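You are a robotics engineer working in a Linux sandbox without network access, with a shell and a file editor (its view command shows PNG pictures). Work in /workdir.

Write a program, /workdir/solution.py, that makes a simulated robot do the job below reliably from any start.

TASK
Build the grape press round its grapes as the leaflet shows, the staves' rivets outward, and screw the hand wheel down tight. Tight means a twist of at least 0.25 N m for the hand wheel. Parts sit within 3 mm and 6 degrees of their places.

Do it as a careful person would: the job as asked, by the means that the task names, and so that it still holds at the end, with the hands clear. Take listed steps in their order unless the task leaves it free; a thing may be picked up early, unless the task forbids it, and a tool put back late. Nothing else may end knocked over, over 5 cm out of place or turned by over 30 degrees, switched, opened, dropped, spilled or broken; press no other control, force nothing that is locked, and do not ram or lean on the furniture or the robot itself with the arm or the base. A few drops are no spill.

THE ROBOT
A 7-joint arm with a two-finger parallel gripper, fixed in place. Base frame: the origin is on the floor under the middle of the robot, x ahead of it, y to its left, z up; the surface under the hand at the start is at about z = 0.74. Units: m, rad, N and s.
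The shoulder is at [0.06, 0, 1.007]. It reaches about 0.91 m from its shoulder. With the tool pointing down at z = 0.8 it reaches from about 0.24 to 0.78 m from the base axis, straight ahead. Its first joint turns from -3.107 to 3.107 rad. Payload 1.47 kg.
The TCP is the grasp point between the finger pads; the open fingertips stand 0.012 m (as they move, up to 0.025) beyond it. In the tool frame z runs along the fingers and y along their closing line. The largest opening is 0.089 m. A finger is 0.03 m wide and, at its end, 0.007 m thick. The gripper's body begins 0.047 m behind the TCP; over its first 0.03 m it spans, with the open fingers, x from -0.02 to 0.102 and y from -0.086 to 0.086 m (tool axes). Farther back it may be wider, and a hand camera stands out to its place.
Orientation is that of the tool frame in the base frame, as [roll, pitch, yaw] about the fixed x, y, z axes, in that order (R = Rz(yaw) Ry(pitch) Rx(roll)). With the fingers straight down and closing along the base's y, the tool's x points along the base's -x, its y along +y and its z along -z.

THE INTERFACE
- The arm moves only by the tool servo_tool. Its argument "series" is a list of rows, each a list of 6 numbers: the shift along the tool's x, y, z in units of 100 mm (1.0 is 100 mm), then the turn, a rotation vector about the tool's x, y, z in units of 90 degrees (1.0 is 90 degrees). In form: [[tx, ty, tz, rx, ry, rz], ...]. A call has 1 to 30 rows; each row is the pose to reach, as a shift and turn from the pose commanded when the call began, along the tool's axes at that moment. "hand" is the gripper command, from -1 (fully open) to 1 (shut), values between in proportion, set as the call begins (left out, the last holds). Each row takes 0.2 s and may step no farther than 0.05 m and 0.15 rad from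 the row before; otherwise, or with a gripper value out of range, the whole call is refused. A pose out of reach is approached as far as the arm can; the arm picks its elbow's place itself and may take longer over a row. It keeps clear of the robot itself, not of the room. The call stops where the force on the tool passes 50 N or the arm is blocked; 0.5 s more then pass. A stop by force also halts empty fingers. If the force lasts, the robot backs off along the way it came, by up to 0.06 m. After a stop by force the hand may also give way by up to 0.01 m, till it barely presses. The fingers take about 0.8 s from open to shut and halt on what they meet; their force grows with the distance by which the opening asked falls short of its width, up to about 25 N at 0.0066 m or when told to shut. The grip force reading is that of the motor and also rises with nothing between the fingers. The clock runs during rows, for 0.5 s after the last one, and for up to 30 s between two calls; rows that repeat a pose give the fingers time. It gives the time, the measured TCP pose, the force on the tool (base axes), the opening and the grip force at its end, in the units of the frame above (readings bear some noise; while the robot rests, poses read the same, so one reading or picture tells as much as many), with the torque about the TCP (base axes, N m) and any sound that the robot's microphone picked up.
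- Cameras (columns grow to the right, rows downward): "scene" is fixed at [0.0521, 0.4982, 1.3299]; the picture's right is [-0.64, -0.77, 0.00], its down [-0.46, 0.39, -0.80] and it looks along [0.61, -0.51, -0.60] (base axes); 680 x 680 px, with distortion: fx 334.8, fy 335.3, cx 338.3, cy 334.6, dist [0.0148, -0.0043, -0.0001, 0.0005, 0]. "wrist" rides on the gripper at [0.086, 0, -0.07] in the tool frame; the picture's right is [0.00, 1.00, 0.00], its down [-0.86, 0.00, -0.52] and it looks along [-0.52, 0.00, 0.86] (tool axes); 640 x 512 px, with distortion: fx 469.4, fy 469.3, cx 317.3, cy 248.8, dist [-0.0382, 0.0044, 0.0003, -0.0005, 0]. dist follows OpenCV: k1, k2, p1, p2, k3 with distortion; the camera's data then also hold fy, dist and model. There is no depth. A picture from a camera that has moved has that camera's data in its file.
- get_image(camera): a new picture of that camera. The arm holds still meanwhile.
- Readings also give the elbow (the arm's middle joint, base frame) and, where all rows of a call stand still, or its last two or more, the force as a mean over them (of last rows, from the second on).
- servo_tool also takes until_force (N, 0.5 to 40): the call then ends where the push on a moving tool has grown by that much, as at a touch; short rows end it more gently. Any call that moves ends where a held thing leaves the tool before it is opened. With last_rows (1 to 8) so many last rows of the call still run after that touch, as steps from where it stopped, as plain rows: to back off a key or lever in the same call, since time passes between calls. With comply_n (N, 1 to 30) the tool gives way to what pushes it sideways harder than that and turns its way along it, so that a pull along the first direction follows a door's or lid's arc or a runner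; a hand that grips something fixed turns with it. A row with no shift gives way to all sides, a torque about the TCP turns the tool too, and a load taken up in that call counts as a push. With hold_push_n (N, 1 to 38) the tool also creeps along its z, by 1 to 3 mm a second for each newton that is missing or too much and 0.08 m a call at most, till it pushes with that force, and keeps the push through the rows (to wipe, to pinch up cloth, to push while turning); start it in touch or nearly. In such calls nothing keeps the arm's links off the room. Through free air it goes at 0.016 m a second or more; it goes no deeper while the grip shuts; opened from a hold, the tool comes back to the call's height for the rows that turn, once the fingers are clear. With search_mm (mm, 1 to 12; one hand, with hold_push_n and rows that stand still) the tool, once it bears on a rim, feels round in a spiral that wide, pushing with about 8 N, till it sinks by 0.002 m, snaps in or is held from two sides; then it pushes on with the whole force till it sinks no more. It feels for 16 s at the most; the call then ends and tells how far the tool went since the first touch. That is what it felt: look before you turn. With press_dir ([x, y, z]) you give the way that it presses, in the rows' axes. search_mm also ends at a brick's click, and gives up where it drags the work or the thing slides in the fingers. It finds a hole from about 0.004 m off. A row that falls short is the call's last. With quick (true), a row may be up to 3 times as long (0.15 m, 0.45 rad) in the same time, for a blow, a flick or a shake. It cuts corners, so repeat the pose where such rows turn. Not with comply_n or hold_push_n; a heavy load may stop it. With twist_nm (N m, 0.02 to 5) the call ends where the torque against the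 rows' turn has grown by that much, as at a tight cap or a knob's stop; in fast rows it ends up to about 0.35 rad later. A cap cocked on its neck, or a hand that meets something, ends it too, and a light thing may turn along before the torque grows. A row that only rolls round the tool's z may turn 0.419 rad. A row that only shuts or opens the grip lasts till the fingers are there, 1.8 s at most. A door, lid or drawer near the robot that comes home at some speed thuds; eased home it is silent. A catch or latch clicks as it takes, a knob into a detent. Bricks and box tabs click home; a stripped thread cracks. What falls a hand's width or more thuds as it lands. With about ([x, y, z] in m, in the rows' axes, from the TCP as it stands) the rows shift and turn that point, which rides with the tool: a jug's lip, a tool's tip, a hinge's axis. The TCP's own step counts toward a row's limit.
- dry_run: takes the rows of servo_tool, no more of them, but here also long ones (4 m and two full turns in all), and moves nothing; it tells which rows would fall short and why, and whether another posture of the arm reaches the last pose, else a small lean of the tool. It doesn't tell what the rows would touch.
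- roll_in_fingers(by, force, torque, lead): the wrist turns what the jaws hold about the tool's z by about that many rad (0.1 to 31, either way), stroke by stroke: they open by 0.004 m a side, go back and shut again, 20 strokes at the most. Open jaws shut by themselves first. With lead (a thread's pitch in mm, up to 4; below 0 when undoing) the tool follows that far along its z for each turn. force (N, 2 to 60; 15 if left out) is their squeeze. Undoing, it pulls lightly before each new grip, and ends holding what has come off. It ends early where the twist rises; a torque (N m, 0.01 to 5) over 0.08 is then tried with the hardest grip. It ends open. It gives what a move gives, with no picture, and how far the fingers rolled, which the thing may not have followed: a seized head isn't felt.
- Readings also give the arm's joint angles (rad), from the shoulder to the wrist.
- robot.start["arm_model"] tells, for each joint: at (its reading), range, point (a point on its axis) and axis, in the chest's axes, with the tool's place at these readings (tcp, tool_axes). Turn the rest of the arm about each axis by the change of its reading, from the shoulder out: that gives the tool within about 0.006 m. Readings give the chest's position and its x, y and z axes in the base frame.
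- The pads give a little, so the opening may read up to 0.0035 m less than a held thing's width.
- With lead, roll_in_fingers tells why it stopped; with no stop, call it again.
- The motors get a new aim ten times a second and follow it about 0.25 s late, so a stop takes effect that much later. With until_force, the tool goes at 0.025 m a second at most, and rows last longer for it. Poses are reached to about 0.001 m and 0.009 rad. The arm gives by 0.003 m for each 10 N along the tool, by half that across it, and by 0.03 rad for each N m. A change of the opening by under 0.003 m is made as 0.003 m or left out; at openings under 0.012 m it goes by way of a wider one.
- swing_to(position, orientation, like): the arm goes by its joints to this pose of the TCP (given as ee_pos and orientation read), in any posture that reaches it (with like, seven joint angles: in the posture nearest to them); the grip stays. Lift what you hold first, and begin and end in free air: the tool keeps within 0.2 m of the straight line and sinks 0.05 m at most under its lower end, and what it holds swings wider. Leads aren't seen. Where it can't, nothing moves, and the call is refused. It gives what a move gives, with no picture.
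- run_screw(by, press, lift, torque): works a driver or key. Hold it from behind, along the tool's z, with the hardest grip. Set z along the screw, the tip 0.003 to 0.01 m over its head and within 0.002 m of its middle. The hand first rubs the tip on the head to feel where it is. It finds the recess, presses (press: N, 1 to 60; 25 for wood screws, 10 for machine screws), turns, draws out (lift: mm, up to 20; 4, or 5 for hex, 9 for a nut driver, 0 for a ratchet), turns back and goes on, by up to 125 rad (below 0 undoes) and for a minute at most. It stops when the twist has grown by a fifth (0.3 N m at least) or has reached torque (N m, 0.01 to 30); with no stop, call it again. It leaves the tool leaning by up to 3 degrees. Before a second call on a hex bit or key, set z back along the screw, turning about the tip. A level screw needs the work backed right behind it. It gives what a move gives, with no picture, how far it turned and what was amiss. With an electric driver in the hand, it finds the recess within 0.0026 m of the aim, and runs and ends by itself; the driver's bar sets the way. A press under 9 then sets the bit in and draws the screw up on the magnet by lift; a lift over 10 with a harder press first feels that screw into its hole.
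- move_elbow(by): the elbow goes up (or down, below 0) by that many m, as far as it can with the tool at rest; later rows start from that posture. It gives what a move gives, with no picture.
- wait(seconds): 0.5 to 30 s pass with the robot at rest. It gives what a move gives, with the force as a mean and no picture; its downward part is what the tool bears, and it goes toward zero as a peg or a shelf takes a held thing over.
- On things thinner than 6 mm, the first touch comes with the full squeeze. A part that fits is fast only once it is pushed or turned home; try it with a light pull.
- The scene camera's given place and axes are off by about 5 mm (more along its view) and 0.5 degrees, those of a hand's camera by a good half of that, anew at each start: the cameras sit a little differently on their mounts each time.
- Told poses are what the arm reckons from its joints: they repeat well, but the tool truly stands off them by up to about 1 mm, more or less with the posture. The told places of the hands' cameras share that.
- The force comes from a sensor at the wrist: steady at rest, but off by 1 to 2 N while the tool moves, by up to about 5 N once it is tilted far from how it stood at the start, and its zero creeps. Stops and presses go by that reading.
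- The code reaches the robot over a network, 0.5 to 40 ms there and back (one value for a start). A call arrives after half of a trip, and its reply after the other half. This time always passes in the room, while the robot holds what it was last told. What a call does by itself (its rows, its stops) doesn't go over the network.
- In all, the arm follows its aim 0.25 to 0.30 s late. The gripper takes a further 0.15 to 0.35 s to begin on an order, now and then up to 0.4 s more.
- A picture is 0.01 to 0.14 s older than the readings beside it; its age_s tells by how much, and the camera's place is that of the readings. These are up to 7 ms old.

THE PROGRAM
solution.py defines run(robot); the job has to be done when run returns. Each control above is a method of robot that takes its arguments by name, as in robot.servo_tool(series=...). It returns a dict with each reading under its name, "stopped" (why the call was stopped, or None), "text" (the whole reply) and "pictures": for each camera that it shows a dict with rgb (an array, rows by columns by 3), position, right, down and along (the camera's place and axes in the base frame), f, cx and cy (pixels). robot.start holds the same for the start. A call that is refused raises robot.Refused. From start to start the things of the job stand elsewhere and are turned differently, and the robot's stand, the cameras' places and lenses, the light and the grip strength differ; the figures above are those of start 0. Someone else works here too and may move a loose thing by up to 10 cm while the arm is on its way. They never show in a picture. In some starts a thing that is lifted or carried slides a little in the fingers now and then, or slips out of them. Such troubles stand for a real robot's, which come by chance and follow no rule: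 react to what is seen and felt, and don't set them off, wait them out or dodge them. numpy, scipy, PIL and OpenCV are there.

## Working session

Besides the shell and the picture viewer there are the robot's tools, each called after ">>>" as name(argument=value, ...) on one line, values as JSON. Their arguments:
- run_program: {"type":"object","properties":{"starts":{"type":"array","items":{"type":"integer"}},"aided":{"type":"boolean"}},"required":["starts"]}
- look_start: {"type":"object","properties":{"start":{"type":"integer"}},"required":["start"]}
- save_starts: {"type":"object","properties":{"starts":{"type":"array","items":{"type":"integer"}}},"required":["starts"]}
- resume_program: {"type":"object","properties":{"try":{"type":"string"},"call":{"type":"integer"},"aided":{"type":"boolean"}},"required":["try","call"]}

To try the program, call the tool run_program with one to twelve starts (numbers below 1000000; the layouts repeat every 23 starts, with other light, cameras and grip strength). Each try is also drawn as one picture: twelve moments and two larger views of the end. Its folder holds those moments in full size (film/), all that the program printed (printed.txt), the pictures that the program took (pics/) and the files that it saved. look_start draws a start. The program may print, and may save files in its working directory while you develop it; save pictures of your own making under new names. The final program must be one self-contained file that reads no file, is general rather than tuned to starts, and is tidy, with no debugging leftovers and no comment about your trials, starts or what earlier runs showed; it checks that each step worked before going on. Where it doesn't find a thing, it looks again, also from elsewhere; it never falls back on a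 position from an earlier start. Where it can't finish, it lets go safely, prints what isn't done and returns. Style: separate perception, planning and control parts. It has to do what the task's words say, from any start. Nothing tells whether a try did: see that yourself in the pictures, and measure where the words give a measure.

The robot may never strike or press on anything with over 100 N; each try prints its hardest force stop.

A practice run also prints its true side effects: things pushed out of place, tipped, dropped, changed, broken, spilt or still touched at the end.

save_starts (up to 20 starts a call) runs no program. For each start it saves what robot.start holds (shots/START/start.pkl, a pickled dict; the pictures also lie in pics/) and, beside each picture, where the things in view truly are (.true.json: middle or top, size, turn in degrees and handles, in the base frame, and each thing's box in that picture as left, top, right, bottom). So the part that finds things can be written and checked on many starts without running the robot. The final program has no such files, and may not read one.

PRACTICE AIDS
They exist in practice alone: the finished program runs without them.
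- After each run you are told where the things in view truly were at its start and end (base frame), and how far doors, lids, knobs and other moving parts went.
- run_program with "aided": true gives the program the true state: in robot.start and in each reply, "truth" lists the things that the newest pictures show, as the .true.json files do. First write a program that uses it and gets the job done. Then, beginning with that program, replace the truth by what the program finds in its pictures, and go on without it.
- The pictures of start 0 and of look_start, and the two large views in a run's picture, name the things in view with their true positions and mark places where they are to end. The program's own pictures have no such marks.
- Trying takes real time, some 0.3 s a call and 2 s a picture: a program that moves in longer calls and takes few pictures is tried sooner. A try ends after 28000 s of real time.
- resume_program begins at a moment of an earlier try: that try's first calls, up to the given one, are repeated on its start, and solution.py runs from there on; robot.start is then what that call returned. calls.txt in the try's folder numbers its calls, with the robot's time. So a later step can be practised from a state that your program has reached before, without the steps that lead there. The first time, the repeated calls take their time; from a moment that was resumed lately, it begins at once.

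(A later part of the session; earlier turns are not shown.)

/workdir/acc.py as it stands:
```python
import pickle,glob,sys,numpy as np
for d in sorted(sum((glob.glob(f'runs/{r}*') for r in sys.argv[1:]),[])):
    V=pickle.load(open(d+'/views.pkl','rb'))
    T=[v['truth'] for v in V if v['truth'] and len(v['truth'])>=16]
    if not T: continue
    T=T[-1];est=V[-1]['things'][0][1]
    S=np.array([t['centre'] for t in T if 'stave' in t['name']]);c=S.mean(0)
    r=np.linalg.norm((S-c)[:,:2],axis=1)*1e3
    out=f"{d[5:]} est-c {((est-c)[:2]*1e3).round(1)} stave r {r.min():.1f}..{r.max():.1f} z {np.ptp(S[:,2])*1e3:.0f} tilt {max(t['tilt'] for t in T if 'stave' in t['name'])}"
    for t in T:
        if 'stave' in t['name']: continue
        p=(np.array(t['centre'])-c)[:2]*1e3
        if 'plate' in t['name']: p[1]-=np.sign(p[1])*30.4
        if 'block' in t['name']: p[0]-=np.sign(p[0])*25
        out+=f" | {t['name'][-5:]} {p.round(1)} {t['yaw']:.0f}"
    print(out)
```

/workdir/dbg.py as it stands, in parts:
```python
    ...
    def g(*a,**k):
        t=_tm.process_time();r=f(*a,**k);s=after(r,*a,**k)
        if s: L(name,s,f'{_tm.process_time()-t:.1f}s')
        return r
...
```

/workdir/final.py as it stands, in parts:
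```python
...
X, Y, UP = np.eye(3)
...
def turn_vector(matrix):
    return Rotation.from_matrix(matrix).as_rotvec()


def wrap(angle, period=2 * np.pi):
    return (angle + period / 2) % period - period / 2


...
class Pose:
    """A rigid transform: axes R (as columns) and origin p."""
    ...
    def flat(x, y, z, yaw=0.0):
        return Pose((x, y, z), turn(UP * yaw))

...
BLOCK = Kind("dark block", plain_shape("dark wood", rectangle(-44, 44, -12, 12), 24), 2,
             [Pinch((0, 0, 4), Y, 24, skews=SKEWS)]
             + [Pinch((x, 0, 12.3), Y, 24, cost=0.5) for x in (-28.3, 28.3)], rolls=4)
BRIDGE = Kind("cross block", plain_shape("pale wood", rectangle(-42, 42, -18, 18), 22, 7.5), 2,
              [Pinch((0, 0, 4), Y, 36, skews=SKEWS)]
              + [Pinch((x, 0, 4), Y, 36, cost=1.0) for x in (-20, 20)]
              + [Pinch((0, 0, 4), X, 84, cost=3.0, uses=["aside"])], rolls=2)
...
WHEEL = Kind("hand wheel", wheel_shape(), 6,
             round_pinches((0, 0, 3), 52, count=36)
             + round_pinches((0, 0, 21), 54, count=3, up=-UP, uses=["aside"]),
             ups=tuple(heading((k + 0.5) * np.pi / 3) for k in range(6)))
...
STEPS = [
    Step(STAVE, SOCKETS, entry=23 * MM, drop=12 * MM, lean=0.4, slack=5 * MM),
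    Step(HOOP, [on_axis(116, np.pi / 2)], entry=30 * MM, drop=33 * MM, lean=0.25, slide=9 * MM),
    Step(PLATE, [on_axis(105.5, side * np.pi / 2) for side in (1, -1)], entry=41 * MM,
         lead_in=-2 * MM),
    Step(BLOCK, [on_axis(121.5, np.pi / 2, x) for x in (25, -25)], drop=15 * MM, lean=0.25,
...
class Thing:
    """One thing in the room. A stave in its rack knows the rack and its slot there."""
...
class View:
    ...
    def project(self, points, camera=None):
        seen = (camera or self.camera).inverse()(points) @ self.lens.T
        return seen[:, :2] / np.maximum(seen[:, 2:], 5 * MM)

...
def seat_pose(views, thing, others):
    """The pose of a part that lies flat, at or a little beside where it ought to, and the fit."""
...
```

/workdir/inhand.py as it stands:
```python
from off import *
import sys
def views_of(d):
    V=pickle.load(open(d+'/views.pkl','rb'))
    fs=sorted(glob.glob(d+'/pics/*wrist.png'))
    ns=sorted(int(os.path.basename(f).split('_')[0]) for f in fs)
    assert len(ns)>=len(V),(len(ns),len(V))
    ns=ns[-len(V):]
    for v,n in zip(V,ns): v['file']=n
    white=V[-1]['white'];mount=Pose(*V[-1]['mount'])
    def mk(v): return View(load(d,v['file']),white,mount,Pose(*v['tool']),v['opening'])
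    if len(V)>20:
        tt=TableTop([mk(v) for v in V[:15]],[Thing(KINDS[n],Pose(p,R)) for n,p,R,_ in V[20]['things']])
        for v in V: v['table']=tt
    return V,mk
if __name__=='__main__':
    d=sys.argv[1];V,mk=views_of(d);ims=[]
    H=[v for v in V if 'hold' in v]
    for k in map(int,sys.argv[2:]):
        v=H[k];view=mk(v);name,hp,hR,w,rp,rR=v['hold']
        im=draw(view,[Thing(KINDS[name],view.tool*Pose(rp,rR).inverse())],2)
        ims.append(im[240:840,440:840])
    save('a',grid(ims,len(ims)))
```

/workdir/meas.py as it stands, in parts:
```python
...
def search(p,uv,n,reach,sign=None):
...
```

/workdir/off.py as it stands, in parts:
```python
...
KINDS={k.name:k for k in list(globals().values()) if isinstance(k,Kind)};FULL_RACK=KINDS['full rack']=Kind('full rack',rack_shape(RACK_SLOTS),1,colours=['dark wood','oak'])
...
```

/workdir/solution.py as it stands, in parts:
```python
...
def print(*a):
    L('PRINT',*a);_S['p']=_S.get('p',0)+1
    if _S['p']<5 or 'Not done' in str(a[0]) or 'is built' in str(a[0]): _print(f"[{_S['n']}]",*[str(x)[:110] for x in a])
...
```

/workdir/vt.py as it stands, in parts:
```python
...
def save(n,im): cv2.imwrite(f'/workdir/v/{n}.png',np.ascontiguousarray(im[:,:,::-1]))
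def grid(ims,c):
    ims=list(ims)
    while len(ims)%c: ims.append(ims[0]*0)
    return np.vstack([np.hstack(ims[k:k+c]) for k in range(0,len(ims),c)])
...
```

>>> run_program(starts=[271,272,273,274,275,276,277,278,279,280,281,282], aided=true)

```text
start 271: the program ran to its end; ended at 897 s after 388 calls; force stops 0; side effects: none; picture: runs/041_start271/film.png
truly, at the start (base frame, m): oak stave middle [0.526, 0.228, 0.807], turned 109.0 degrees; oak stave middle [0.543, 0.181, 0.807], turned 109.0 degrees; oak stave middle [0.56, 0.134, 0.807], turned 109.0 degrees; oak stave middle [0.581, 0.247, 0.807], turned 109.0 degrees; oak stave middle [0.598, 0.2, 0.807], turned 109.0 degrees; oak stave middle [0.614, 0.153, 0.807], turned 109.0 degrees; oak stave middle [0.505, -0.225, 0.807], turned -89.0 degrees; oak stave middle [0.506, -0.275, 0.807], turned -89.0 degrees; oak stave middle [0.507, -0.325, 0.807], turned -89.0 degrees; oak stave middle [0.563, -0.224, 0.807], turned -89.0 degrees; oak stave middle [0.564, -0.274, 0.807], turned -89.0 degrees; oak stave middle [0.565, -0.324, 0.807], turned -89.0 degrees; press hoop middle [0.363, 0.175, 0.748], turned -100.0 degrees; half plate middle [0.313, -0.179, 0.758], turned -13.0 degrees; dark block middle [0.432, -0.435, 0.752], turned -22.0 degrees; half plate middle [0.36, -0.33, 0.758], turned -104.0 degrees
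truly, at the end (base frame, m): oak stave middle [0.535, 0.01, 0.831], turned 61.0 degrees; oak stave middle [0.5, 0.02, 0.831], turned 90.0 degrees; oak stave middle [0.465, 0.01, 0.831], turned 120.0 degrees; oak stave middle [0.569, -0.05, 0.831], turned 0.0 degrees; oak stave middle [0.56, -0.016, 0.831], turned 30.0 degrees; oak stave middle [0.44, -0.015, 0.831], turned 150.0 degrees; oak stave middle [0.5, -0.119, 0.831], turned -90.0 degrees; oak stave middle [0.465, -0.11, 0.831], turned -120.0 degrees; oak stave middle [0.44, -0.085, 0.831], turned -150.0 degrees; oak stave middle [0.535, -0.109, 0.831], turned -61.0 degrees; oak stave middle [0.559, -0.085, 0.831], turned -30.0 degrees; oak stave middle [0.43, -0.05, 0.831], turned 180.0 degrees; press hoop middle [0.501, -0.05, 0.864], turned -90.0 degrees; half plate middle [0.5, -0.08, 0.864], turned -89.0 degrees; dark block middle [0.474, -0.051, 0.874], turned -91.0 degrees; half plate middle [0.501, -0.019, 0.864], turned 90.0 degrees
[388] The press is built and tight.

start 272: the program ran to its end; ended at 948 s after 425 calls; force stops 0; side effects: none; picture: runs/041_start272/film.png
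truly, at the start (base frame, m): oak stave middle [0.632, 0.226, 0.807], turned 76.0 degrees; oak stave middle [0.62, 0.178, 0.807], turned 76.0 degrees; oak stave middle [0.608, 0.13, 0.807], turned 76.0 degrees; oak stave middle [0.688, 0.212, 0.807], turned 76.0 degrees; oak stave middle [0.676, 0.164, 0.807], turned 76.0 degrees; oak stave middle [0.664, 0.115, 0.807], turned 76.0 degrees; oak stave middle [0.612, -0.134, 0.807], turned -105.0 degrees; oak stave middle [0.6, -0.183, 0.807], turned -105.0 degrees; oak stave middle [0.587, -0.231, 0.807], turned -105.0 degrees; oak stave middle [0.668, -0.149, 0.807], turned -105.0 degrees; oak stave middle [0.656, -0.197, 0.807], turned -105.0 degrees; oak stave middle [0.643, -0.246, 0.807], turned -105.0 degrees; press hoop middle [0.426, 0.254, 0.748], turned -82.0 degrees; half plate middle [0.382, -0.139, 0.758], turned 92.0 degrees; dark block middle [0.391, -0.416, 0.752], turned -131.0 degrees; half plate middle [0.465, -0.3, 0.758], turned 110.0 degrees
truly, at the end (base frame, m): oak stave middle [0.585, 0.06, 0.831], turned 60.0 degrees; oak stave middle [0.515, 0.06, 0.831], turned 120.0 degrees; oak stave middle [0.55, 0.069, 0.831], turned 90.0 degrees; oak stave middle [0.619, 0.0, 0.831], turned 0.0 degrees; oak stave middle [0.61, 0.034, 0.831], turned 30.0 degrees; oak stave middle [0.49, 0.035, 0.831], turned 150.0 degrees; oak stave middle [0.55, -0.069, 0.831], turned -90.0 degrees; oak stave middle [0.515, -0.06, 0.831], turned -120.0 degrees; oak stave middle [0.585, -0.06, 0.831], turned -60.0 degrees; oak stave middle [0.489, -0.035, 0.831], turned -150.0 degrees; oak stave middle [0.61, -0.035, 0.831], turned -30.0 degrees; oak stave middle [0.481, 0.0, 0.831], turned 180.0 degrees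; press hoop middle [0.55, 0.0, 0.864], turned -90.0 degrees; half plate middle [0.549, 0.03, 0.864], turned 89.0 degrees; dark block middle [0.575, -0.001, 0.874], turned -90.0 degrees; half plate middle [0.55, -0.031, 0.864], turned -90.0 degrees
[301] dark block: the part left the fingers
[425] The press is built and tight.

start 273: the program ran to its end; ended at 1089 s after 513 calls; force stops 0; side effects: none; picture: runs/041_start273/film.png
truly, at the start (base frame, m): oak stave middle [0.602, 0.301, 0.807], turned 99.0 degrees; oak stave middle [0.61, 0.252, 0.807], turned 99.0 degrees; oak stave middle [0.618, 0.202, 0.807], turned 99.0 degrees; oak stave middle [0.66, 0.31, 0.807], turned 99.0 degrees; oak stave middle [0.668, 0.261, 0.807], turned 99.0 degrees; oak stave middle [0.675, 0.211, 0.807], turned 99.0 degrees; oak stave middle [0.607, -0.071, 0.807], turned -76.0 degrees; oak stave middle [0.619, -0.119, 0.807], turned -76.0 degrees; oak stave middle [0.631, -0.168, 0.807], turned -76.0 degrees; oak stave middle [0.664, -0.057, 0.807], turned -76.0 degrees; oak stave middle [0.676, -0.105, 0.807], turned -76.0 degrees; oak stave middle [0.688, -0.154, 0.807], turned -76.0 degrees; press hoop middle [0.462, 0.286, 0.748], turned 100.0 degrees; half plate middle [0.458, -0.054, 0.758], turned 155.0 degrees; dark block middle [0.626, -0.332, 0.752], turned 128.0 degrees; half plate middle [0.423, -0.477, 0.758], turned -19.0 degrees
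truly, at the end (base frame, m): oak stave middle [0.635, 0.11, 0.831], turned 60.0 degrees; oak stave middle [0.565, 0.111, 0.831], turned 120.0 degrees; oak stave middle [0.6, 0.12, 0.831], turned 90.0 degrees; oak stave middle [0.53, 0.05, 0.831], turned -180.0 degrees; oak stave middle [0.661, 0.085, 0.831], turned 30.0 degrees; oak stave middle [0.54, 0.085, 0.831], turned 150.0 degrees; oak stave middle [0.6, -0.019, 0.831], turned -90.0 degrees; oak stave middle [0.565, -0.01, 0.831], turned -120.0 degrees; oak stave middle [0.635, -0.009, 0.831], turned -60.0 degrees; oak stave middle [0.66, 0.015, 0.831], turned -31.0 degrees; oak stave middle [0.54, 0.016, 0.831], turned -150.0 degrees; oak stave middle [0.669, 0.051, 0.831], turned 0.0 degrees; press hoop middle [0.6, 0.051, 0.864], turned 90.0 degrees; half plate middle [0.6, 0.08, 0.864], turned 90.0 degrees; dark block middle [0.625, 0.052, 0.874], turned -90.0 degrees; half plate middle [0.601, 0.02, 0.864], turned -90.0 degrees
[269] hoop: the part left the fingers
[344] dark block: the part left the fingers
[373] dark block: the part left the fingers
[513] The press is built and tight.

start 274: the program ran to its end; ended at 977 s after 435 calls; force stops 0; side effects: none; picture: runs/041_start274/film.png
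truly, at the start (base frame, m): oak stave middle [0.649, 0.321, 0.807], turned 100.0 degrees; oak stave middle [0.658, 0.272, 0.807], turned 100.0 degrees; oak stave middle [0.667, 0.222, 0.807], turned 100.0 degrees; oak stave middle [0.706, 0.331, 0.807], turned 100.0 degrees; oak stave middle [0.715, 0.282, 0.807], turned 100.0 degrees; oak stave middle [0.724, 0.233, 0.807], turned 100.0 degrees; oak stave middle [0.609, -0.136, 0.807], turned -90.0 degrees; oak stave middle [0.61, -0.186, 0.807], turned -90.0 degrees; oak stave middle [0.61, -0.236, 0.807], turned -90.0 degrees; oak stave middle [0.667, -0.136, 0.807], turned -90.0 degrees; oak stave middle [0.668, -0.186, 0.807], turned -90.0 degrees; oak stave middle [0.668, -0.236, 0.807], turned -90.0 degrees; press hoop middle [0.49, 0.274, 0.748], turned 71.0 degrees; half plate middle [0.455, -0.127, 0.758], turned 154.0 degrees; dark block middle [0.783, -0.307, 0.752], turned 89.0 degrees; half plate middle [0.428, -0.27, 0.758], turned 102.0 degrees
truly, at the end (base frame, m): oak stave middle [0.635, 0.06, 0.831], turned 60.0 degrees; oak stave middle [0.565, 0.06, 0.831], turned 120.0 degrees; oak stave middle [0.6, 0.07, 0.831], turned 90.0 degrees; oak stave middle [0.669, 0.0, 0.831], turned 0.0 degrees; oak stave middle [0.66, 0.035, 0.831], turned 30.0 degrees; oak stave middle [0.54, 0.035, 0.831], turned 150.0 degrees; oak stave middle [0.6, -0.069, 0.831], turned -90.0 degrees; oak stave middle [0.566, -0.06, 0.831], turned -120.0 degrees; oak stave middle [0.635, -0.06, 0.831], turned -60.0 degrees; oak stave middle [0.54, -0.035, 0.831], turned -150.0 degrees; oak stave middle [0.66, -0.034, 0.831], turned -30.0 degrees; oak stave middle [0.53, 0.0, 0.831], turned 180.0 degrees; press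 hoop middle [0.6, 0.001, 0.864], turned 90.0 degrees; half plate middle [0.6, 0.03, 0.864], turned 90.0 degrees; dark block middle [0.575, 0.0, 0.874], turned 90.0 degrees; half plate middle [0.6, -0.03, 0.864], turned -90.0 degrees
[182] stave: the fingers met something on their way down
[435] The press is built and tight.

start 275: the program ran to its end; ended at 973 s after 433 calls; force stops 0; side effects: none; picture: runs/041_start275/film.png
truly, at the start (base frame, m): oak stave middle [0.583, 0.24, 0.807], turned 100.0 degrees; oak stave middle [0.591, 0.19, 0.807], turned 100.0 degrees; oak stave middle [0.599, 0.141, 0.807], turned 100.0 degrees; oak stave middle [0.64, 0.249, 0.807], turned 100.0 degrees; oak stave middle [0.648, 0.2, 0.807], turned 100.0 degrees; oak stave middle [0.656, 0.151, 0.807], turned 100.0 degrees; oak stave middle [0.572, -0.145, 0.807], turned -82.0 degrees; oak stave middle [0.579, -0.194, 0.807], turned -82.0 degrees; oak stave middle [0.586, -0.244, 0.807], turned -82.0 degrees; oak stave middle [0.63, -0.137, 0.807], turned -82.0 degrees; oak stave middle [0.637, -0.187, 0.807], turned -82.0 degrees; oak stave middle [0.643, -0.236, 0.807], turned -82.0 degrees; press hoop middle [0.416, 0.251, 0.748], turned -171.0 degrees; half plate middle [0.363, -0.109, 0.758], turned 11.0 degrees; dark block middle [0.569, -0.49, 0.752], turned -39.0 degrees; half plate middle [0.508, -0.322, 0.758], turned -83.0 degrees
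truly, at the end (base frame, m): oak stave middle [0.585, 0.06, 0.831], turned 60.0 degrees; oak stave middle [0.515, 0.061, 0.831], turned 120.0 degrees; oak stave middle [0.55, 0.07, 0.831], turned 90.0 degrees; oak stave middle [0.481, 0.0, 0.831], turned -180.0 degrees; oak stave middle [0.61, 0.035, 0.831], turned 30.0 degrees; oak stave middle [0.489, 0.035, 0.831], turned 150.0 degrees; oak stave middle [0.55, -0.069, 0.831], turned -90.0 degrees; oak stave middle [0.515, -0.06, 0.831], turned -121.0 degrees; oak stave middle [0.585, -0.06, 0.831], turned -60.0 degrees; oak stave middle [0.49, -0.035, 0.831], turned -150.0 degrees; oak stave middle [0.61, -0.034, 0.831], turned -30.0 degrees; oak stave middle [0.619, 0.001, 0.831], turned 0.0 degrees; press hoop middle [0.548, 0.0, 0.864], turned 93.0 degrees; half plate middle [0.55, 0.032, 0.864], turned 91.0 degrees; dark block middle [0.526, 0.002, 0.874], turned 89.0 degrees; half plate middle [0.55, -0.03, 0.864], turned -90.0 degrees
[293] dark block: the part left the fingers
[433] The press is built and tight.

start 276: the program ran to its end; ended at 919 s after 403 calls; force stops 0; side effects: none; picture: runs/041_start276/film.png
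truly, at the start (base frame, m): oak stave middle [0.591, 0.344, 0.807], turned 85.0 degrees; oak stave middle [0.586, 0.294, 0.807], turned 85.0 degrees; oak stave middle [0.581, 0.244, 0.807], turned 85.0 degrees; oak stave middle [0.648, 0.339, 0.807], turned 85.0 degrees; oak stave middle [0.644, 0.289, 0.807], turned 85.0 degrees; oak stave middle [0.639, 0.239, 0.807], turned 85.0 degrees; oak stave middle [0.589, -0.093, 0.807], turned -107.0 degrees; oak stave middle [0.575, -0.141, 0.807], turned -107.0 degrees; oak stave middle [0.561, -0.189, 0.807], turned -107.0 degrees; oak stave middle [0.645, -0.11, 0.807], turned -107.0 degrees; oak stave middle [0.631, -0.158, 0.807], turned -107.0 degrees; oak stave middle [0.616, -0.206, 0.807], turned -107.0 degrees; press hoop middle [0.414, 0.199, 0.748], turned 106.0 degrees; half plate middle [0.374, -0.05, 0.758], turned 41.0 degrees; dark block middle [0.564, -0.414, 0.752], turned 132.0 degrees; half plate middle [0.449, -0.195, 0.758], turned -177.0 degrees
truly, at the end (base frame, m): oak stave middle [0.49, 0.085, 0.831], turned 150.0 degrees; oak stave middle [0.515, 0.11, 0.831], turned 120.0 degrees; oak stave middle [0.55, 0.119, 0.831], turned 90.0 degrees; oak stave middle [0.481, 0.05, 0.831], turned -180.0 degrees; oak stave middle [0.61, 0.085, 0.831], turned 30.0 degrees; oak stave middle [0.585, 0.11, 0.831], turned 60.0 degrees; oak stave middle [0.585, -0.01, 0.831], turned -60.0 degrees; oak stave middle [0.55, -0.018, 0.831], turned -90.0 degrees; oak stave middle [0.515, -0.01, 0.831], turned -120.0 degrees; oak stave middle [0.619, 0.051, 0.831], turned 0.0 degrees; oak stave middle [0.61, 0.016, 0.831], turned -30.0 degrees; oak stave middle [0.49, 0.015, 0.831], turned -150.0 degrees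; press hoop middle [0.551, 0.05, 0.864], turned 90.0 degrees; half plate middle [0.55, 0.081, 0.864], turned 89.0 degrees; dark block middle [0.575, 0.051, 0.874], turned -89.0 degrees; half plate middle [0.549, 0.02, 0.864], turned -90.0 degrees
[403] The press is built and tight.

start 277: the program ran to its end; ended at 962 s after 429 calls; force stops 0; side effects: none; picture: runs/041_start277/film.png
truly, at the start (base frame, m): oak stave middle [0.616, 0.283, 0.807], turned 87.0 degrees; oak stave middle [0.613, 0.234, 0.807], turned 87.0 degrees; oak stave middle [0.61, 0.184, 0.807], turned 87.0 degrees; oak stave middle [0.674, 0.28, 0.807], turned 87.0 degrees; oak stave middle [0.671, 0.23, 0.807], turned 87.0 degrees; oak stave middle [0.668, 0.18, 0.807], turned 87.0 degrees; oak stave middle [0.642, -0.196, 0.807], turned -76.0 degrees; oak stave middle [0.654, -0.245, 0.807], turned -76.0 degrees; oak stave middle [0.667, -0.293, 0.807], turned -76.0 degrees; oak stave middle [0.698, -0.182, 0.807], turned -76.0 degrees; oak stave middle [0.711, -0.23, 0.807], turned -76.0 degrees; oak stave middle [0.723, -0.279, 0.807], turned -76.0 degrees; press hoop middle [0.459, 0.271, 0.748], turned -80.0 degrees; half plate middle [0.437, -0.11, 0.758], turned -129.0 degrees; dark block middle [0.56, -0.235, 0.752], turned 134.0 degrees; half plate middle [0.422, -0.274, 0.758], turned -60.0 degrees
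truly, at the end (base frame, m): oak stave middle [0.635, 0.06, 0.831], turned 60.0 degrees; oak stave middle [0.565, 0.061, 0.831], turned 120.0 degrees; oak stave middle [0.6, 0.069, 0.831], turned 90.0 degrees; oak stave middle [0.53, 0.001, 0.831], turned -180.0 degrees; oak stave middle [0.66, 0.034, 0.831], turned 30.0 degrees; oak stave middle [0.54, 0.035, 0.831], turned 150.0 degrees; oak stave middle [0.6, -0.069, 0.831], turned -90.0 degrees; oak stave middle [0.565, -0.06, 0.831], turned -120.0 degrees; oak stave middle [0.54, -0.035, 0.831], turned -150.0 degrees; oak stave middle [0.635, -0.06, 0.831], turned -60.0 degrees; oak stave middle [0.66, -0.034, 0.831], turned -30.0 degrees; oak stave middle [0.669, 0.0, 0.831], turned 0.0 degrees; press hoop middle [0.6, 0.001, 0.864], turned -90.0 degrees; half plate middle [0.6, -0.031, 0.864], turned -90.0 degrees; dark block middle [0.625, 0.001, 0.874], turned -90.0 degrees; half plate middle [0.599, 0.031, 0.864], turned 90.0 degrees
[284] half plate: the fingers closed to 0 mm
[429] The press is built and tight.

start 278: the program ran to its end; ended at 1160 s after 499 calls; force stops 0; side effects: none; picture: runs/041_start278/film.png
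truly, at the start (base frame, m): oak stave middle [0.582, 0.28, 0.807], turned 114.0 degrees; oak stave middle [0.602, 0.235, 0.807], turned 114.0 degrees; oak stave middle [0.622, 0.189, 0.807], turned 114.0 degrees; oak stave middle [0.635, 0.304, 0.807], turned 114.0 degrees; oak stave middle [0.655, 0.258, 0.807], turned 114.0 degrees; oak stave middle [0.675, 0.212, 0.807], turned 114.0 degrees; oak stave middle [0.537, -0.108, 0.807], turned -89.0 degrees; oak stave middle [0.538, -0.158, 0.807], turned -89.0 degrees; oak stave middle [0.538, -0.208, 0.807], turned -89.0 degrees; oak stave middle [0.595, -0.107, 0.807], turned -89.0 degrees; oak stave middle [0.596, -0.157, 0.807], turned -89.0 degrees; oak stave middle [0.596, -0.207, 0.807], turned -89.0 degrees; press hoop middle [0.43, 0.291, 0.748], turned -90.0 degrees; half plate middle [0.37, -0.023, 0.758], turned -118.0 degrees; dark block middle [0.408, -0.21, 0.752], turned -19.0 degrees; half plate middle [0.402, -0.134, 0.758], turned -96.0 degrees
truly, at the end (base frame, m): oak stave middle [0.584, 0.11, 0.831], turned 60.0 degrees; oak stave middle [0.516, 0.111, 0.831], turned 120.0 degrees; oak stave middle [0.49, 0.085, 0.831], turned 150.0 degrees; oak stave middle [0.48, 0.05, 0.831], turned -180.0 degrees; oak stave middle [0.61, 0.085, 0.831], turned 30.0 degrees; oak stave middle [0.619, 0.05, 0.831], turned 0.0 degrees; oak stave middle [0.55, -0.02, 0.831], turned -89.0 degrees; oak stave middle [0.515, -0.01, 0.831], turned -120.0 degrees; oak stave middle [0.55, 0.119, 0.831], turned 90.0 degrees; oak stave middle [0.585, -0.01, 0.831], turned -60.0 degrees; oak stave middle [0.61, 0.015, 0.831], turned -30.0 degrees; oak stave middle [0.49, 0.015, 0.831], turned -150.0 degrees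; press hoop middle [0.55, 0.05, 0.864], turned -90.0 degrees; half plate middle [0.55, 0.019, 0.864], turned -90.0 degrees; dark block middle [0.524, 0.052, 0.874], turned 90.0 degrees; half plate middle [0.55, 0.081, 0.864], turned 90.0 degrees
[79] stave: the part left the fingers
[218] stave: it slid in the fingers
[327] half plate: the fingers closed to 0 mm
[499] The press is built and tight.

start 279: the program ran to its end; ended at 893 s after 389 calls; force stops 0; side effects: none; picture: runs/041_start279/film.png
truly, at the start (base frame, m): oak stave middle [0.583, 0.214, 0.807], turned 64.0 degrees; oak stave middle [0.561, 0.169, 0.807], turned 64.0 degrees; oak stave middle [0.539, 0.124, 0.807], turned 64.0 degrees; oak stave middle [0.635, 0.188, 0.807], turned 64.0 degrees; oak stave middle [0.613, 0.143, 0.807], turned 64.0 degrees; oak stave middle [0.591, 0.099, 0.807], turned 64.0 degrees; oak stave middle [0.53, -0.225, 0.807], turned -70.0 degrees; oak stave middle [0.547, -0.272, 0.807], turned -70.0 degrees; oak stave middle [0.564, -0.319, 0.807], turned -70.0 degrees; oak stave middle [0.585, -0.206, 0.807], turned -70.0 degrees; oak stave middle [0.602, -0.253, 0.807], turned -70.0 degrees; oak stave middle [0.619, -0.3, 0.807], turned -70.0 degrees; press hoop middle [0.328, 0.227, 0.748], turned -99.0 degrees; half plate middle [0.345, -0.133, 0.758], turned 130.0 degrees; dark block middle [0.301, -0.332, 0.752], turned -122.0 degrees; half plate middle [0.407, -0.325, 0.758], turned 175.0 degrees
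truly, at the end (base frame, m): oak stave middle [0.56, -0.015, 0.831], turned 30.0 degrees; oak stave middle [0.466, 0.01, 0.831], turned 120.0 degrees; oak stave middle [0.5, 0.019, 0.831], turned 90.0 degrees; oak stave middle [0.569, -0.05, 0.831], turned 0.0 degrees; oak stave middle [0.44, -0.015, 0.831], turned 150.0 degrees; oak stave middle [0.535, 0.01, 0.831], turned 60.0 degrees; oak stave middle [0.5, -0.119, 0.831], turned -90.0 degrees; oak stave middle [0.465, -0.11, 0.831], turned -120.0 degrees; oak stave middle [0.44, -0.084, 0.831], turned -150.0 degrees; oak stave middle [0.535, -0.11, 0.831], turned -60.0 degrees; oak stave middle [0.56, -0.084, 0.831], turned -30.0 degrees; oak stave middle [0.431, -0.05, 0.831], turned -180.0 degrees; press hoop middle [0.5, -0.049, 0.864], turned -91.0 degrees; half plate middle [0.5, -0.02, 0.864], turned 90.0 degrees; dark block middle [0.475, -0.049, 0.874], turned -90.0 degrees; half plate middle [0.5, -0.081, 0.864], turned -90.0 degrees
[389] The press is built and tight.

start 280: the program ran to its end; ended at 931 s after 419 calls; force stops 0; side effects: none; picture: runs/041_start280/film.png
truly, at the start (base frame, m): oak stave middle [0.495, 0.426, 0.807], turned 99.0 degrees; oak stave middle [0.502, 0.376, 0.807], turned 99.0 degrees; oak stave middle [0.51, 0.327, 0.807], turned 99.0 degrees; oak stave middle [0.552, 0.434, 0.807], turned 99.0 degrees; oak stave middle [0.56, 0.385, 0.807], turned 99.0 degrees; oak stave middle [0.567, 0.336, 0.807], turned 99.0 degrees; oak stave middle [0.535, 0.085, 0.807], turned -89.0 degrees; oak stave middle [0.536, 0.035, 0.807], turned -89.0 degrees; oak stave middle [0.536, -0.015, 0.807], turned -89.0 degrees; oak stave middle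 [0.593, 0.086, 0.807], turned -89.0 degrees; oak stave middle [0.594, 0.036, 0.807], turned -89.0 degrees; oak stave middle [0.594, -0.014, 0.807], turned -89.0 degrees; press hoop middle [0.326, 0.443, 0.748], turned -163.0 degrees; half plate middle [0.341, 0.087, 0.758], turned 94.0 degrees; dark block middle [0.351, -0.196, 0.752], turned -64.0 degrees; half plate middle [0.359, -0.024, 0.758], turned 84.0 degrees
truly, at the end (base frame, m): oak stave middle [0.5, 0.269, 0.831], turned 90.0 degrees; oak stave middle [0.44, 0.235, 0.831], turned 150.0 degrees; oak stave middle [0.465, 0.26, 0.831], turned 120.0 degrees; oak stave middle [0.56, 0.235, 0.831], turned 30.0 degrees; oak stave middle [0.431, 0.2, 0.831], turned 180.0 degrees; oak stave middle [0.534, 0.259, 0.831], turned 60.0 degrees; oak stave middle [0.56, 0.166, 0.831], turned -30.0 degrees; oak stave middle [0.5, 0.131, 0.831], turned -90.0 degrees; oak stave middle [0.535, 0.14, 0.831], turned -60.0 degrees; oak stave middle [0.44, 0.165, 0.831], turned -150.0 degrees; oak stave middle [0.569, 0.2, 0.831], turned 0.0 degrees; oak stave middle [0.465, 0.14, 0.831], turned -120.0 degrees; press hoop middle [0.499, 0.199, 0.864], turned 91.0 degrees; half plate middle [0.5, 0.231, 0.864], turned 90.0 degrees; dark block middle [0.475, 0.201, 0.874], turned 90.0 degrees; half plate middle [0.5, 0.169, 0.864], turned -91.0 degrees
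[419] The press is built and tight.

start 281: the program ran to its end; ended at 937 s after 420 calls; force stops 0; side effects: none; picture: runs/041_start281/film.png
truly, at the start (base frame, m): oak stave middle [0.692, 0.345, 0.807], turned 59.0 degrees; oak stave middle [0.666, 0.303, 0.807], turned 59.0 degrees; oak stave middle [0.64, 0.26, 0.807], turned 59.0 degrees; oak stave middle [0.741, 0.315, 0.807], turned 59.0 degrees; oak stave middle [0.715, 0.273, 0.807], turned 59.0 degrees; oak stave middle [0.69, 0.23, 0.807], turned 59.0 degrees; oak stave middle [0.642, -0.108, 0.807], turned -88.0 degrees; oak stave middle [0.643, -0.158, 0.807], turned -88.0 degrees; oak stave middle [0.645, -0.208, 0.807], turned -88.0 degrees; oak stave middle [0.7, -0.106, 0.807], turned -88.0 degrees; oak stave middle [0.701, -0.156, 0.807], turned -88.0 degrees; oak stave middle [0.703, -0.206, 0.807], turned -88.0 degrees; press hoop middle [0.486, 0.283, 0.748], turned -85.0 degrees; half plate middle [0.459, -0.059, 0.758], turned 157.0 degrees; dark block middle [0.536, -0.194, 0.752], turned -56.0 degrees; half plate middle [0.557, -0.368, 0.758], turned 15.0 degrees
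truly, at the end (base frame, m): oak stave middle [0.66, 0.085, 0.831], turned 30.0 degrees; oak stave middle [0.635, 0.11, 0.831], turned 60.0 degrees; oak stave middle [0.6, 0.119, 0.831], turned 90.0 degrees; oak stave middle [0.53, 0.05, 0.831], turned 180.0 degrees; oak stave middle [0.54, 0.085, 0.831], turned 150.0 degrees; oak stave middle [0.565, 0.11, 0.831], turned 120.0 degrees; oak stave middle [0.6, -0.019, 0.831], turned -90.0 degrees; oak stave middle [0.565, -0.009, 0.831], turned -121.0 degrees; oak stave middle [0.635, -0.01, 0.831], turned -61.0 degrees; oak stave middle [0.66, 0.016, 0.831], turned -30.0 degrees; oak stave middle [0.54, 0.015, 0.831], turned -150.0 degrees; oak stave middle [0.669, 0.051, 0.831], turned 0.0 degrees; press hoop middle [0.601, 0.052, 0.864], turned -92.0 degrees; half plate middle [0.6, 0.08, 0.864], turned 90.0 degrees; dark block middle [0.575, 0.051, 0.874], turned 90.0 degrees; half plate middle [0.599, 0.02, 0.864], turned -90.0 degrees
[420] The press is built and tight.

start 282: the program ran to its end; ended at 1063 s after 479 calls; force stops 0; side effects: none; picture: runs/041_start282/film.png
truly, at the start (base frame, m): oak stave middle [0.517, 0.454, 0.807], turned 94.0 degrees; oak stave middle [0.521, 0.405, 0.807], turned 94.0 degrees; oak stave middle [0.524, 0.355, 0.807], turned 94.0 degrees; oak stave middle [0.575, 0.459, 0.807], turned 94.0 degrees; oak stave middle [0.578, 0.409, 0.807], turned 94.0 degrees; oak stave middle [0.582, 0.359, 0.807], turned 94.0 degrees; oak stave middle [0.462, 0.003, 0.807], turned -102.0 degrees; oak stave middle [0.452, -0.046, 0.807], turned -102.0 degrees; oak stave middle [0.441, -0.095, 0.807], turned -102.0 degrees; oak stave middle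 [0.519, -0.01, 0.807], turned -102.0 degrees; oak stave middle [0.508, -0.058, 0.807], turned -102.0 degrees; oak stave middle [0.497, -0.107, 0.807], turned -102.0 degrees; press hoop middle [0.354, 0.383, 0.748], turned 16.0 degrees; half plate middle [0.316, -0.018, 0.758], turned -115.0 degrees; dark block middle [0.582, -0.022, 0.752], turned 84.0 degrees; half plate middle [0.392, -0.374, 0.758], turned 119.0 degrees
truly, at the end (base frame, m): oak stave middle [0.485, 0.21, 0.831], turned 60.0 degrees; oak stave middle [0.45, 0.219, 0.831], turned 90.0 degrees; oak stave middle [0.415, 0.211, 0.831], turned 120.0 degrees; oak stave middle [0.51, 0.185, 0.831], turned 30.0 degrees; oak stave middle [0.38, 0.15, 0.831], turned -180.0 degrees; oak stave middle [0.391, 0.184, 0.831], turned 150.0 degrees; oak stave middle [0.415, 0.09, 0.831], turned -120.0 degrees; oak stave middle [0.485, 0.09, 0.831], turned -60.0 degrees; oak stave middle [0.45, 0.08, 0.831], turned -90.0 degrees; oak stave middle [0.39, 0.115, 0.831], turned -151.0 degrees; oak stave middle [0.519, 0.151, 0.831], turned 0.0 degrees; oak stave middle [0.51, 0.116, 0.831], turned -29.0 degrees; press hoop middle [0.45, 0.149, 0.864], turned -91.0 degrees; half plate middle [0.45, 0.18, 0.864], turned 90.0 degrees; dark block middle [0.425, 0.15, 0.874], turned -90.0 degrees; half plate middle [0.451, 0.12, 0.864], turned -90.0 degrees
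[279] hoop: it sits askew in the fingers
[280] hoop: the part left the fingers
[360] dark block: the part left the fingers
[479] The press is built and tight.
```

```bash
cd /workdir && python3 acc.py 041 | cut -c1-200 | awk '{print}' | sed 's/est-c.*tilt/tilt/' ; cat > t52.py <<'E'
import glob,re,numpy as np,collections
N=collections.defaultdict(lambda:[0,0,0]);rows=[]
for d in sorted(glob.glob('runs/0[34]*')):
    try: Ls=open(d+'/log.txt').read().split('\n')
    except Exception: continue
    if 'INJECTED' in open(d+'/solution.py').read() or len(Ls)<200: continue
    kind=None;ev=[];k=0;t0=0;lifted=False
    for i,l in enumerate(Ls):
        m=re.search(r'next_move (.*?) from.*lean (\S+)',l)
        if m: kind=m[1];lean=m[2]
        if "servo_tool 5 {'until_force': 15.0}" in l or "servo_tool 6 {'until_force': 15.0}" in l: N[kind][0]+=1;k+=1;t0=float(re.search(r' t(\d+)\]',l)[1]);lifted=True
        m=re.search(r'hold_seen .* at pads d\[(.*?)\]',l)
        if m and lifted:
            z=np.linalg.norm(eval(m[1]));lifted=False
            if z>3: N[kind][1]+=1;ev.append(f'{k}:{kind[:4]}~{z:.0f}')
        if 'PRINT' in l and ('left the fingers' in l):
            N[kind][2]+=1;ev.append(f"{k}:{kind[:4]}!t{float(re.search(r' t(\d+)\]',l)[1])-t0:.0f}")
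        if 'PRINT' in l and 'slid in' in l: N[kind][1]+=1;ev.append(f'{k}:{kind[:4]}~')
    if ev: print(d[5:8],d[-3:],' '.join(ev))
print(dict(N))
E
python3 t52.py
```

```text
041_start271 tilt 1 |  hoop [ 1.2 -0.1] -90 | plate [0.2 0.3] -89 | block [-0.8 -1.1] -91 | plate [1.2 0.5] 90
041_start272 tilt 0 |  hoop [0.1 0.1] -90 | plate [-0.9 -0.3] 89 | block [ 0.1 -0.9] -90 | plate [ 0.1 -0.5] -90
041_start273 tilt 1 |  hoop [0.  0.6] 90 | plate [ 0.  -0.8] 90 | block [0.  1.6] -90 | plate [ 1. -0.] -90
041_start274 tilt 0 |  hoop [0.  0.8] 90 | plate [ 0.  -0.6] 90 | block [-0.  -0.2] 90 | plate [0.  0.2] -90
041_start275 tilt 0 |  hoop [-1.9 -0.3] 93 | plate [0.1 1.3] 91 | block [1.1 1.7] 89 | plate [0.1 0.1] -90
041_start276 tilt 1 |  hoop [ 1.  -0.3] 90 | plate [0.  0.3] 89 | block [0.  0.7] -89 | plate [-1.   0.1] -90
041_start277 tilt 0 |  hoop [0.1 0.8] -90 | plate [ 0.1 -0.8] -90 | block [0.1 0.8] -90 | plate [-0.9  0.4] 90
041_start278 tilt 1 |  hoop [0.1 0. ] -90 | plate [ 0.1 -0.6] -90 | block [-0.9  2. ] 90 | plate [0.1 0.6] 90
041_start279 tilt 1 |  hoop [-0.1  0.8] -91 | plate [-0.1 -0.6] 90 | block [-0.1  0.8] -90 | plate [-0.1 -0.8] -90
041_start280 tilt 1 |  hoop [-0.9 -1. ] 91 | plate [0.1 0.6] 90 | block [0.1 1. ] 90 | plate [ 0.1 -0.6] -91
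041_start281 tilt 0 |  hoop [1.1 1.7] -92 | plate [ 0.1 -0.7] 90 | block [0.1 0.7] 90 | plate [-0.9  0.1] -90
041_start282 tilt 2 |  hoop [ 0.  -1.1] -91 | plate [ 0.  -0.5] 90 | block [-0.  -0.1] -90 | plate [1.  0.3] -90
031 149 1:stav~14 15:half!t1 21:wash~4
031 150 4:stav!t2 5:stav~11 16:half!t2
031 151 7:stav~4 18:cros!t0
031 153 12:stav~3
031 154 1:stav!t2 4:stav~9 13:stav~4
031 155 11:stav~11
031 157 11:stav~10 12:stav~4 17:dark!t2
036 177 3:stav!t5 4:stav~5 11:stav~4
036 178 13:hoop~5
036 180 1:stav~6
036 183 19:wash~5
036 185 6:stav~6
036 188 3:stav~5
037 190 6:stav~6
037 193 17:dark~6
037 194 11:stav~9 12:stav~3 16:dark!t0
037 195 9:stav~5 10:stav~4 16:half!t6 19:dark!t7 22:wash~4 24:hand!t3
037 196 2:stav!t5 16:half!t2
037 198 7:stav~4 8:stav~8 17:dark!t6
040 260 5:stav~17
040 262 4:stav~6 5:stav~10 8:stav~6 16:dark!t7
040 264 20:wash~5
040 267 1:stav~5 7:stav~4 17:dark!t5 18:dark!t2
040 269 4:stav~12 13:hoop~6 21:hand!t2 22:hand~3
041 272 16:dark!t1 19:cros~3
041 273 1:stav~10 5:stav~11 9:stav~3 13:hoop!t6 17:dark!t1 18:dark!t2
041 274 4:stav~4 10:stav~4 14:half~7
041 275 16:dark!t0 19:cros~11
041 278 2:stav~3 3:stav!t1 11:stav~
041 281 7:stav~7
041 282 13:hoop~12 13:hoop!t12 17:dark!t2
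{'stave': [681, 36, 5], 'hoop': [57, 3, 2], 'half plate': [116, 1, 4], 'dark block': [127, 1, 12], 'cross block': [55, 2, 1], 'washer': [56, 4, 0], 'hand wheel': [79, 1, 2]}
```

```bash
cd /workdir && cat > t53.py <<'E'
from inhand import *
ims=[]
for d in sorted(glob.glob(f'runs/{sys.argv[1]}*')):
    V,mk=views_of(d);v=V[-1];view=mk(v);T=[Thing(KINDS[k],Pose(p,R)) for k,p,R,_ in v['things']];press=T[0];o=[]
    for t in T:
        if t.kind in (BRIDGE,BLOCK,WHEEL):
            step=[s for s in STEPS if s.kind is t.kind][0]
            goal=min((press.pose*pl*Pose.flat(0,0,0,f*2*np.pi/t.kind.folds) for pl in step.places for f in range(t.kind.folds)),key=lambda g:np.linalg.norm(g.p-t.pose.p)+0.01*np.linalg.norm(turn_vector(g.R@t.pose.R.T)))
            pose,fit=seat_pose([view],t,[u for u in T if u is not t])
            o.append(f'{t.kind.name[:5]} {np.round((pose.p-goal.p)[:2]*1e3,1)} {np.degrees(wrap(pose.yaw-goal.yaw)):.1f} f{fit:.2f}')
    print(d[5:],' | '.join(o))
    u=view.project(press.pose(UP*0.17)[None])[0].astype(int);ims.append(np.clip(view.rgb*150,0,255).astype(np.uint8)[max(u[1]-200,0):max(u[1]-200,0)+340,u[0]-170:u[0]+170])
save('a',grid([cv2.resize(i,(300,300)) for i in ims],4))
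E
OMP_NUM_THREADS=1 timeout 550 python3 t53.py 041
```

```text
041_start271 dark  [-1.  -0.8] -0.6 f0.87 | dark  [-0.4  0.1] -0.4 f0.88 | cross [ 0.5 -0.4] -0.2 f0.75 | hand  [-0.5 -0.2] 19.8 f0.60
041_start272 dark  [ 0.5 -1.2] -0.1 f0.82 | cross [-0.1 -0.2] 0.0 f0.72 | hand  [-0.3 -0.1] 23.1 f0.54 | dark  [ 0.  -1.3] -0.1 f0.81
041_start273 dark  [-0.4  1.9] 0.3 f0.85 | cross [1.  0.5] 0.0 f0.83 | hand  [-0.9 -0. ] -4.2 f0.64 | dark  [-1.   1.7] -0.6 f0.84
041_start274 dark  [-0.7 -0.4] -0.1 f0.84 | dark  [-0.7 -1. ] -0.4 f0.85 | cross [ 0.6 -0.4] 0.0 f0.82 | hand  [-0.3 -0.1] 5.1 f0.57
041_start275 dark  [0.2 1.8] -0.4 f0.81 | cross [-0.2  0.2] -0.0 f0.72 | hand  [-1.  -0.2] 19.6 f0.61 | dark  [-1.   1.1] -0.6 f0.87
041_start276 dark  [-0.8 -1.1] 0.3 f0.80 | dark  [0.4 0.5] 0.7 f0.80 | cross [ 0.7 -0. ] -0.1 f0.72 | hand  [-0.3 -0.3] 15.2 f0.62
041_start277 dark  [-1.9  1.6] -0.0 f0.84 | dark  [-0.9  0.7] 0.4 f0.87 | cross [-0.1  0.2] 0.1 f0.76 | hand  [-0.8 -0.2] 15.7 f0.66
041_start278 dark  [-1.2  0.4] -0.5 f0.88 | dark  [-1.3  1.3] -0.2 f0.77 | cross [ 0.3 -0.1] -0.1 f0.75 | hand  [-0.3 -0.1] 18.3 f0.61
041_start279 dark  [0.  0.4] 0.0 f0.82 | dark  [-0.3  1.1] 0.1 f0.76 | cross [ 1.2 -0.4] -0.4 f0.74 | hand  [-0.3 -0. ] 22.0 f0.62
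041_start280 dark  [-0.5 -0.9] -0.0 f0.85 | dark  [-0.5  1. ] 0.5 f0.66 | cross [0.4 0.2] -0.3 f0.81 | hand  [-0.5 -0.5] -14.1 f0.69
041_start281 dark  [-0.2 -0.6] 0.3 f0.87 | dark  [-0.1  0.4] 0.2 f0.79 | cross [ 1.7 -0.5] -0.0 f0.68 | hand  [-0.3 -0.2] 23.4 f0.50
041_start282 dark  [1.  0.1] -0.3 f0.82 | cross [0.8 0.4] 0.1 f0.76 | hand  [-0.3 -0.2] 23.7 f0.55 | dark  [0.2 0.1] 0.4 f0.77
```

```bash
cd /workdir && cat build.sh && ./build.sh final && wc -l solution.py && awk 'length>120' solution.py | wc -l && grep -n "open(\|pickle\|truth\|dbg\|import " solution.py
```

```text
#!/bin/bash
cd /workdir; cat src/[a-h]_*.py > final.py
if [ "$1" = final ]; then cp final.py solution.py; else cat final.py dbg.py $1 > solution.py; fi
python3 -m py_compile solution.py && wc -l final.py
2581 final.py
2581 solution.py
0
2:from contextlib import contextmanager
3:from dataclasses import dataclass, replace
4:from functools import cached_property, lru_cache
5:from itertools import islice, product, takewhile
7:import cv2
8:import numpy as np
9:from scipy import ndimage
10:from scipy.spatial import ConvexHull
11:from scipy.spatial.transform import Rotation
```

```bash
cd /workdir && cat > /tmp/unused.py <<'EOF'
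import ast,sys,re,collections
src=open('/workdir/solution.py').read()
t=ast.parse(src)
names=collections.Counter()
for n in ast.walk(t):
    if isinstance(n,ast.Name) and isinstance(n.ctx,ast.Load): names[n.id]+=1
    if isinstance(n,ast.Attribute) and isinstance(n.ctx,ast.Load): names[n.attr]+=1
defs=[]
for n in ast.walk(t):
    if isinstance(n,(ast.FunctionDef,ast.ClassDef)): defs.append((n.name,n.lineno))
    if isinstance(n,ast.Import):
        for a in n.names: defs.append(((a.asname or a.name).split('.')[0],n.lineno))
    if isinstance(n,ast.ImportFrom):
        for a in n.names: defs.append((a.asname or a.name,n.lineno))
    if isinstance(n,ast.Attribute) and isinstance(n.ctx,ast.Store): defs.append((n.attr,n.lineno))
for n in t.body:
    if isinstance(n,ast.Assign):
        for x in ast.walk(n):
            if isinstance(x,ast.Name) and isinstance(x.ctx,ast.Store): defs.append((x.id,n.lineno))
for c in ast.walk(t):
    if isinstance(c,ast.ClassDef):
        for n in c.body:
            if isinstance(n,(ast.Assign,ast.AnnAssign)):
                for x in ast.walk(n):
                    if isinstance(x,ast.Name) and isinstance(x.ctx,ast.Store): defs.append((x.id,n.lineno))
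for d,l in defs:
    if names[d]==0 and not d.startswith('__'): print('unused',d,l)
# unused locals / args
for f in ast.walk(t):
    if isinstance(f,ast.FunctionDef):
        loads={x.id for x in ast.walk(f) if isinstance(x,ast.Name) and isinstance(x.ctx,ast.Load)}
        stores={(x.id,x.lineno) for x in ast.walk(f) if isinstance(x,ast.Name) and isinstance(x.ctx,ast.Store)}
        for s,l in sorted(stores):
            if s not in loads and s!='_': print('local',f.name,s,l)
        for a in f.args.args:
            if a.arg not in loads and a.arg not in('self','cls'): print('arg',f.name,a.arg,f.lineno)
# undefined globals
import builtins
top={d for d,l in defs}|set(dir(builtins))
for f in ast.walk(t):
    if isinstance(f,ast.FunctionDef):
        pass
allstores={x.id for x in ast.walk(t) if isinstance(x,ast.Name) and isinstance(x.ctx,ast.Store)}|{a.arg for x in ast.walk(t) if isinstance(x,ast.arguments) for a in x.args+x.kwonlyargs+([x.vararg] if x.vararg else [])+([x.kwarg] if x.kwarg else [])}|{x.name for x in ast.walk(t) if isinstance(x,ast.ExceptHandler) and x.name}
for x in ast.walk(t):
    if isinstance(x,ast.Name) and isinstance(x.ctx,ast.Load) and x.id not in top and x.id not in allstores: print('undefined',x.id,x.lineno)
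EOF
python3 /tmp/unused.py; grep -n -i "start [0-9]\|trial\|earlier run\|layout\|debug\|TODO\|XXX" solution.py; grep -n "print(" solution.py
```

```text
unused wrap 29
unused run 2572
1097:    def rough_poses(self, count=20000, kept=40, trials=30):
1109:            steps = random.normal(size=(kept, trials, 6)) * stride * (random.random((kept, trials, 6)) < 0.5)
1112:            axes = turn(steps[..., 3:].reshape(-1, 3) * 1.5 / shape.radius) @ axes.repeat(trials, axis=0)
1113:            scores = self.scores(middles, axes).reshape(kept, trials)
1114:            best = np.arange(kept) * trials + scores.argmax(axis=1)
1868:        print(f"{subject}: {setback}")
2577:        print(f"Stopped: {trouble}")
2581:    print(f"Not done: {', '.join(missing)}." if missing else "The press is built and tight.")
```

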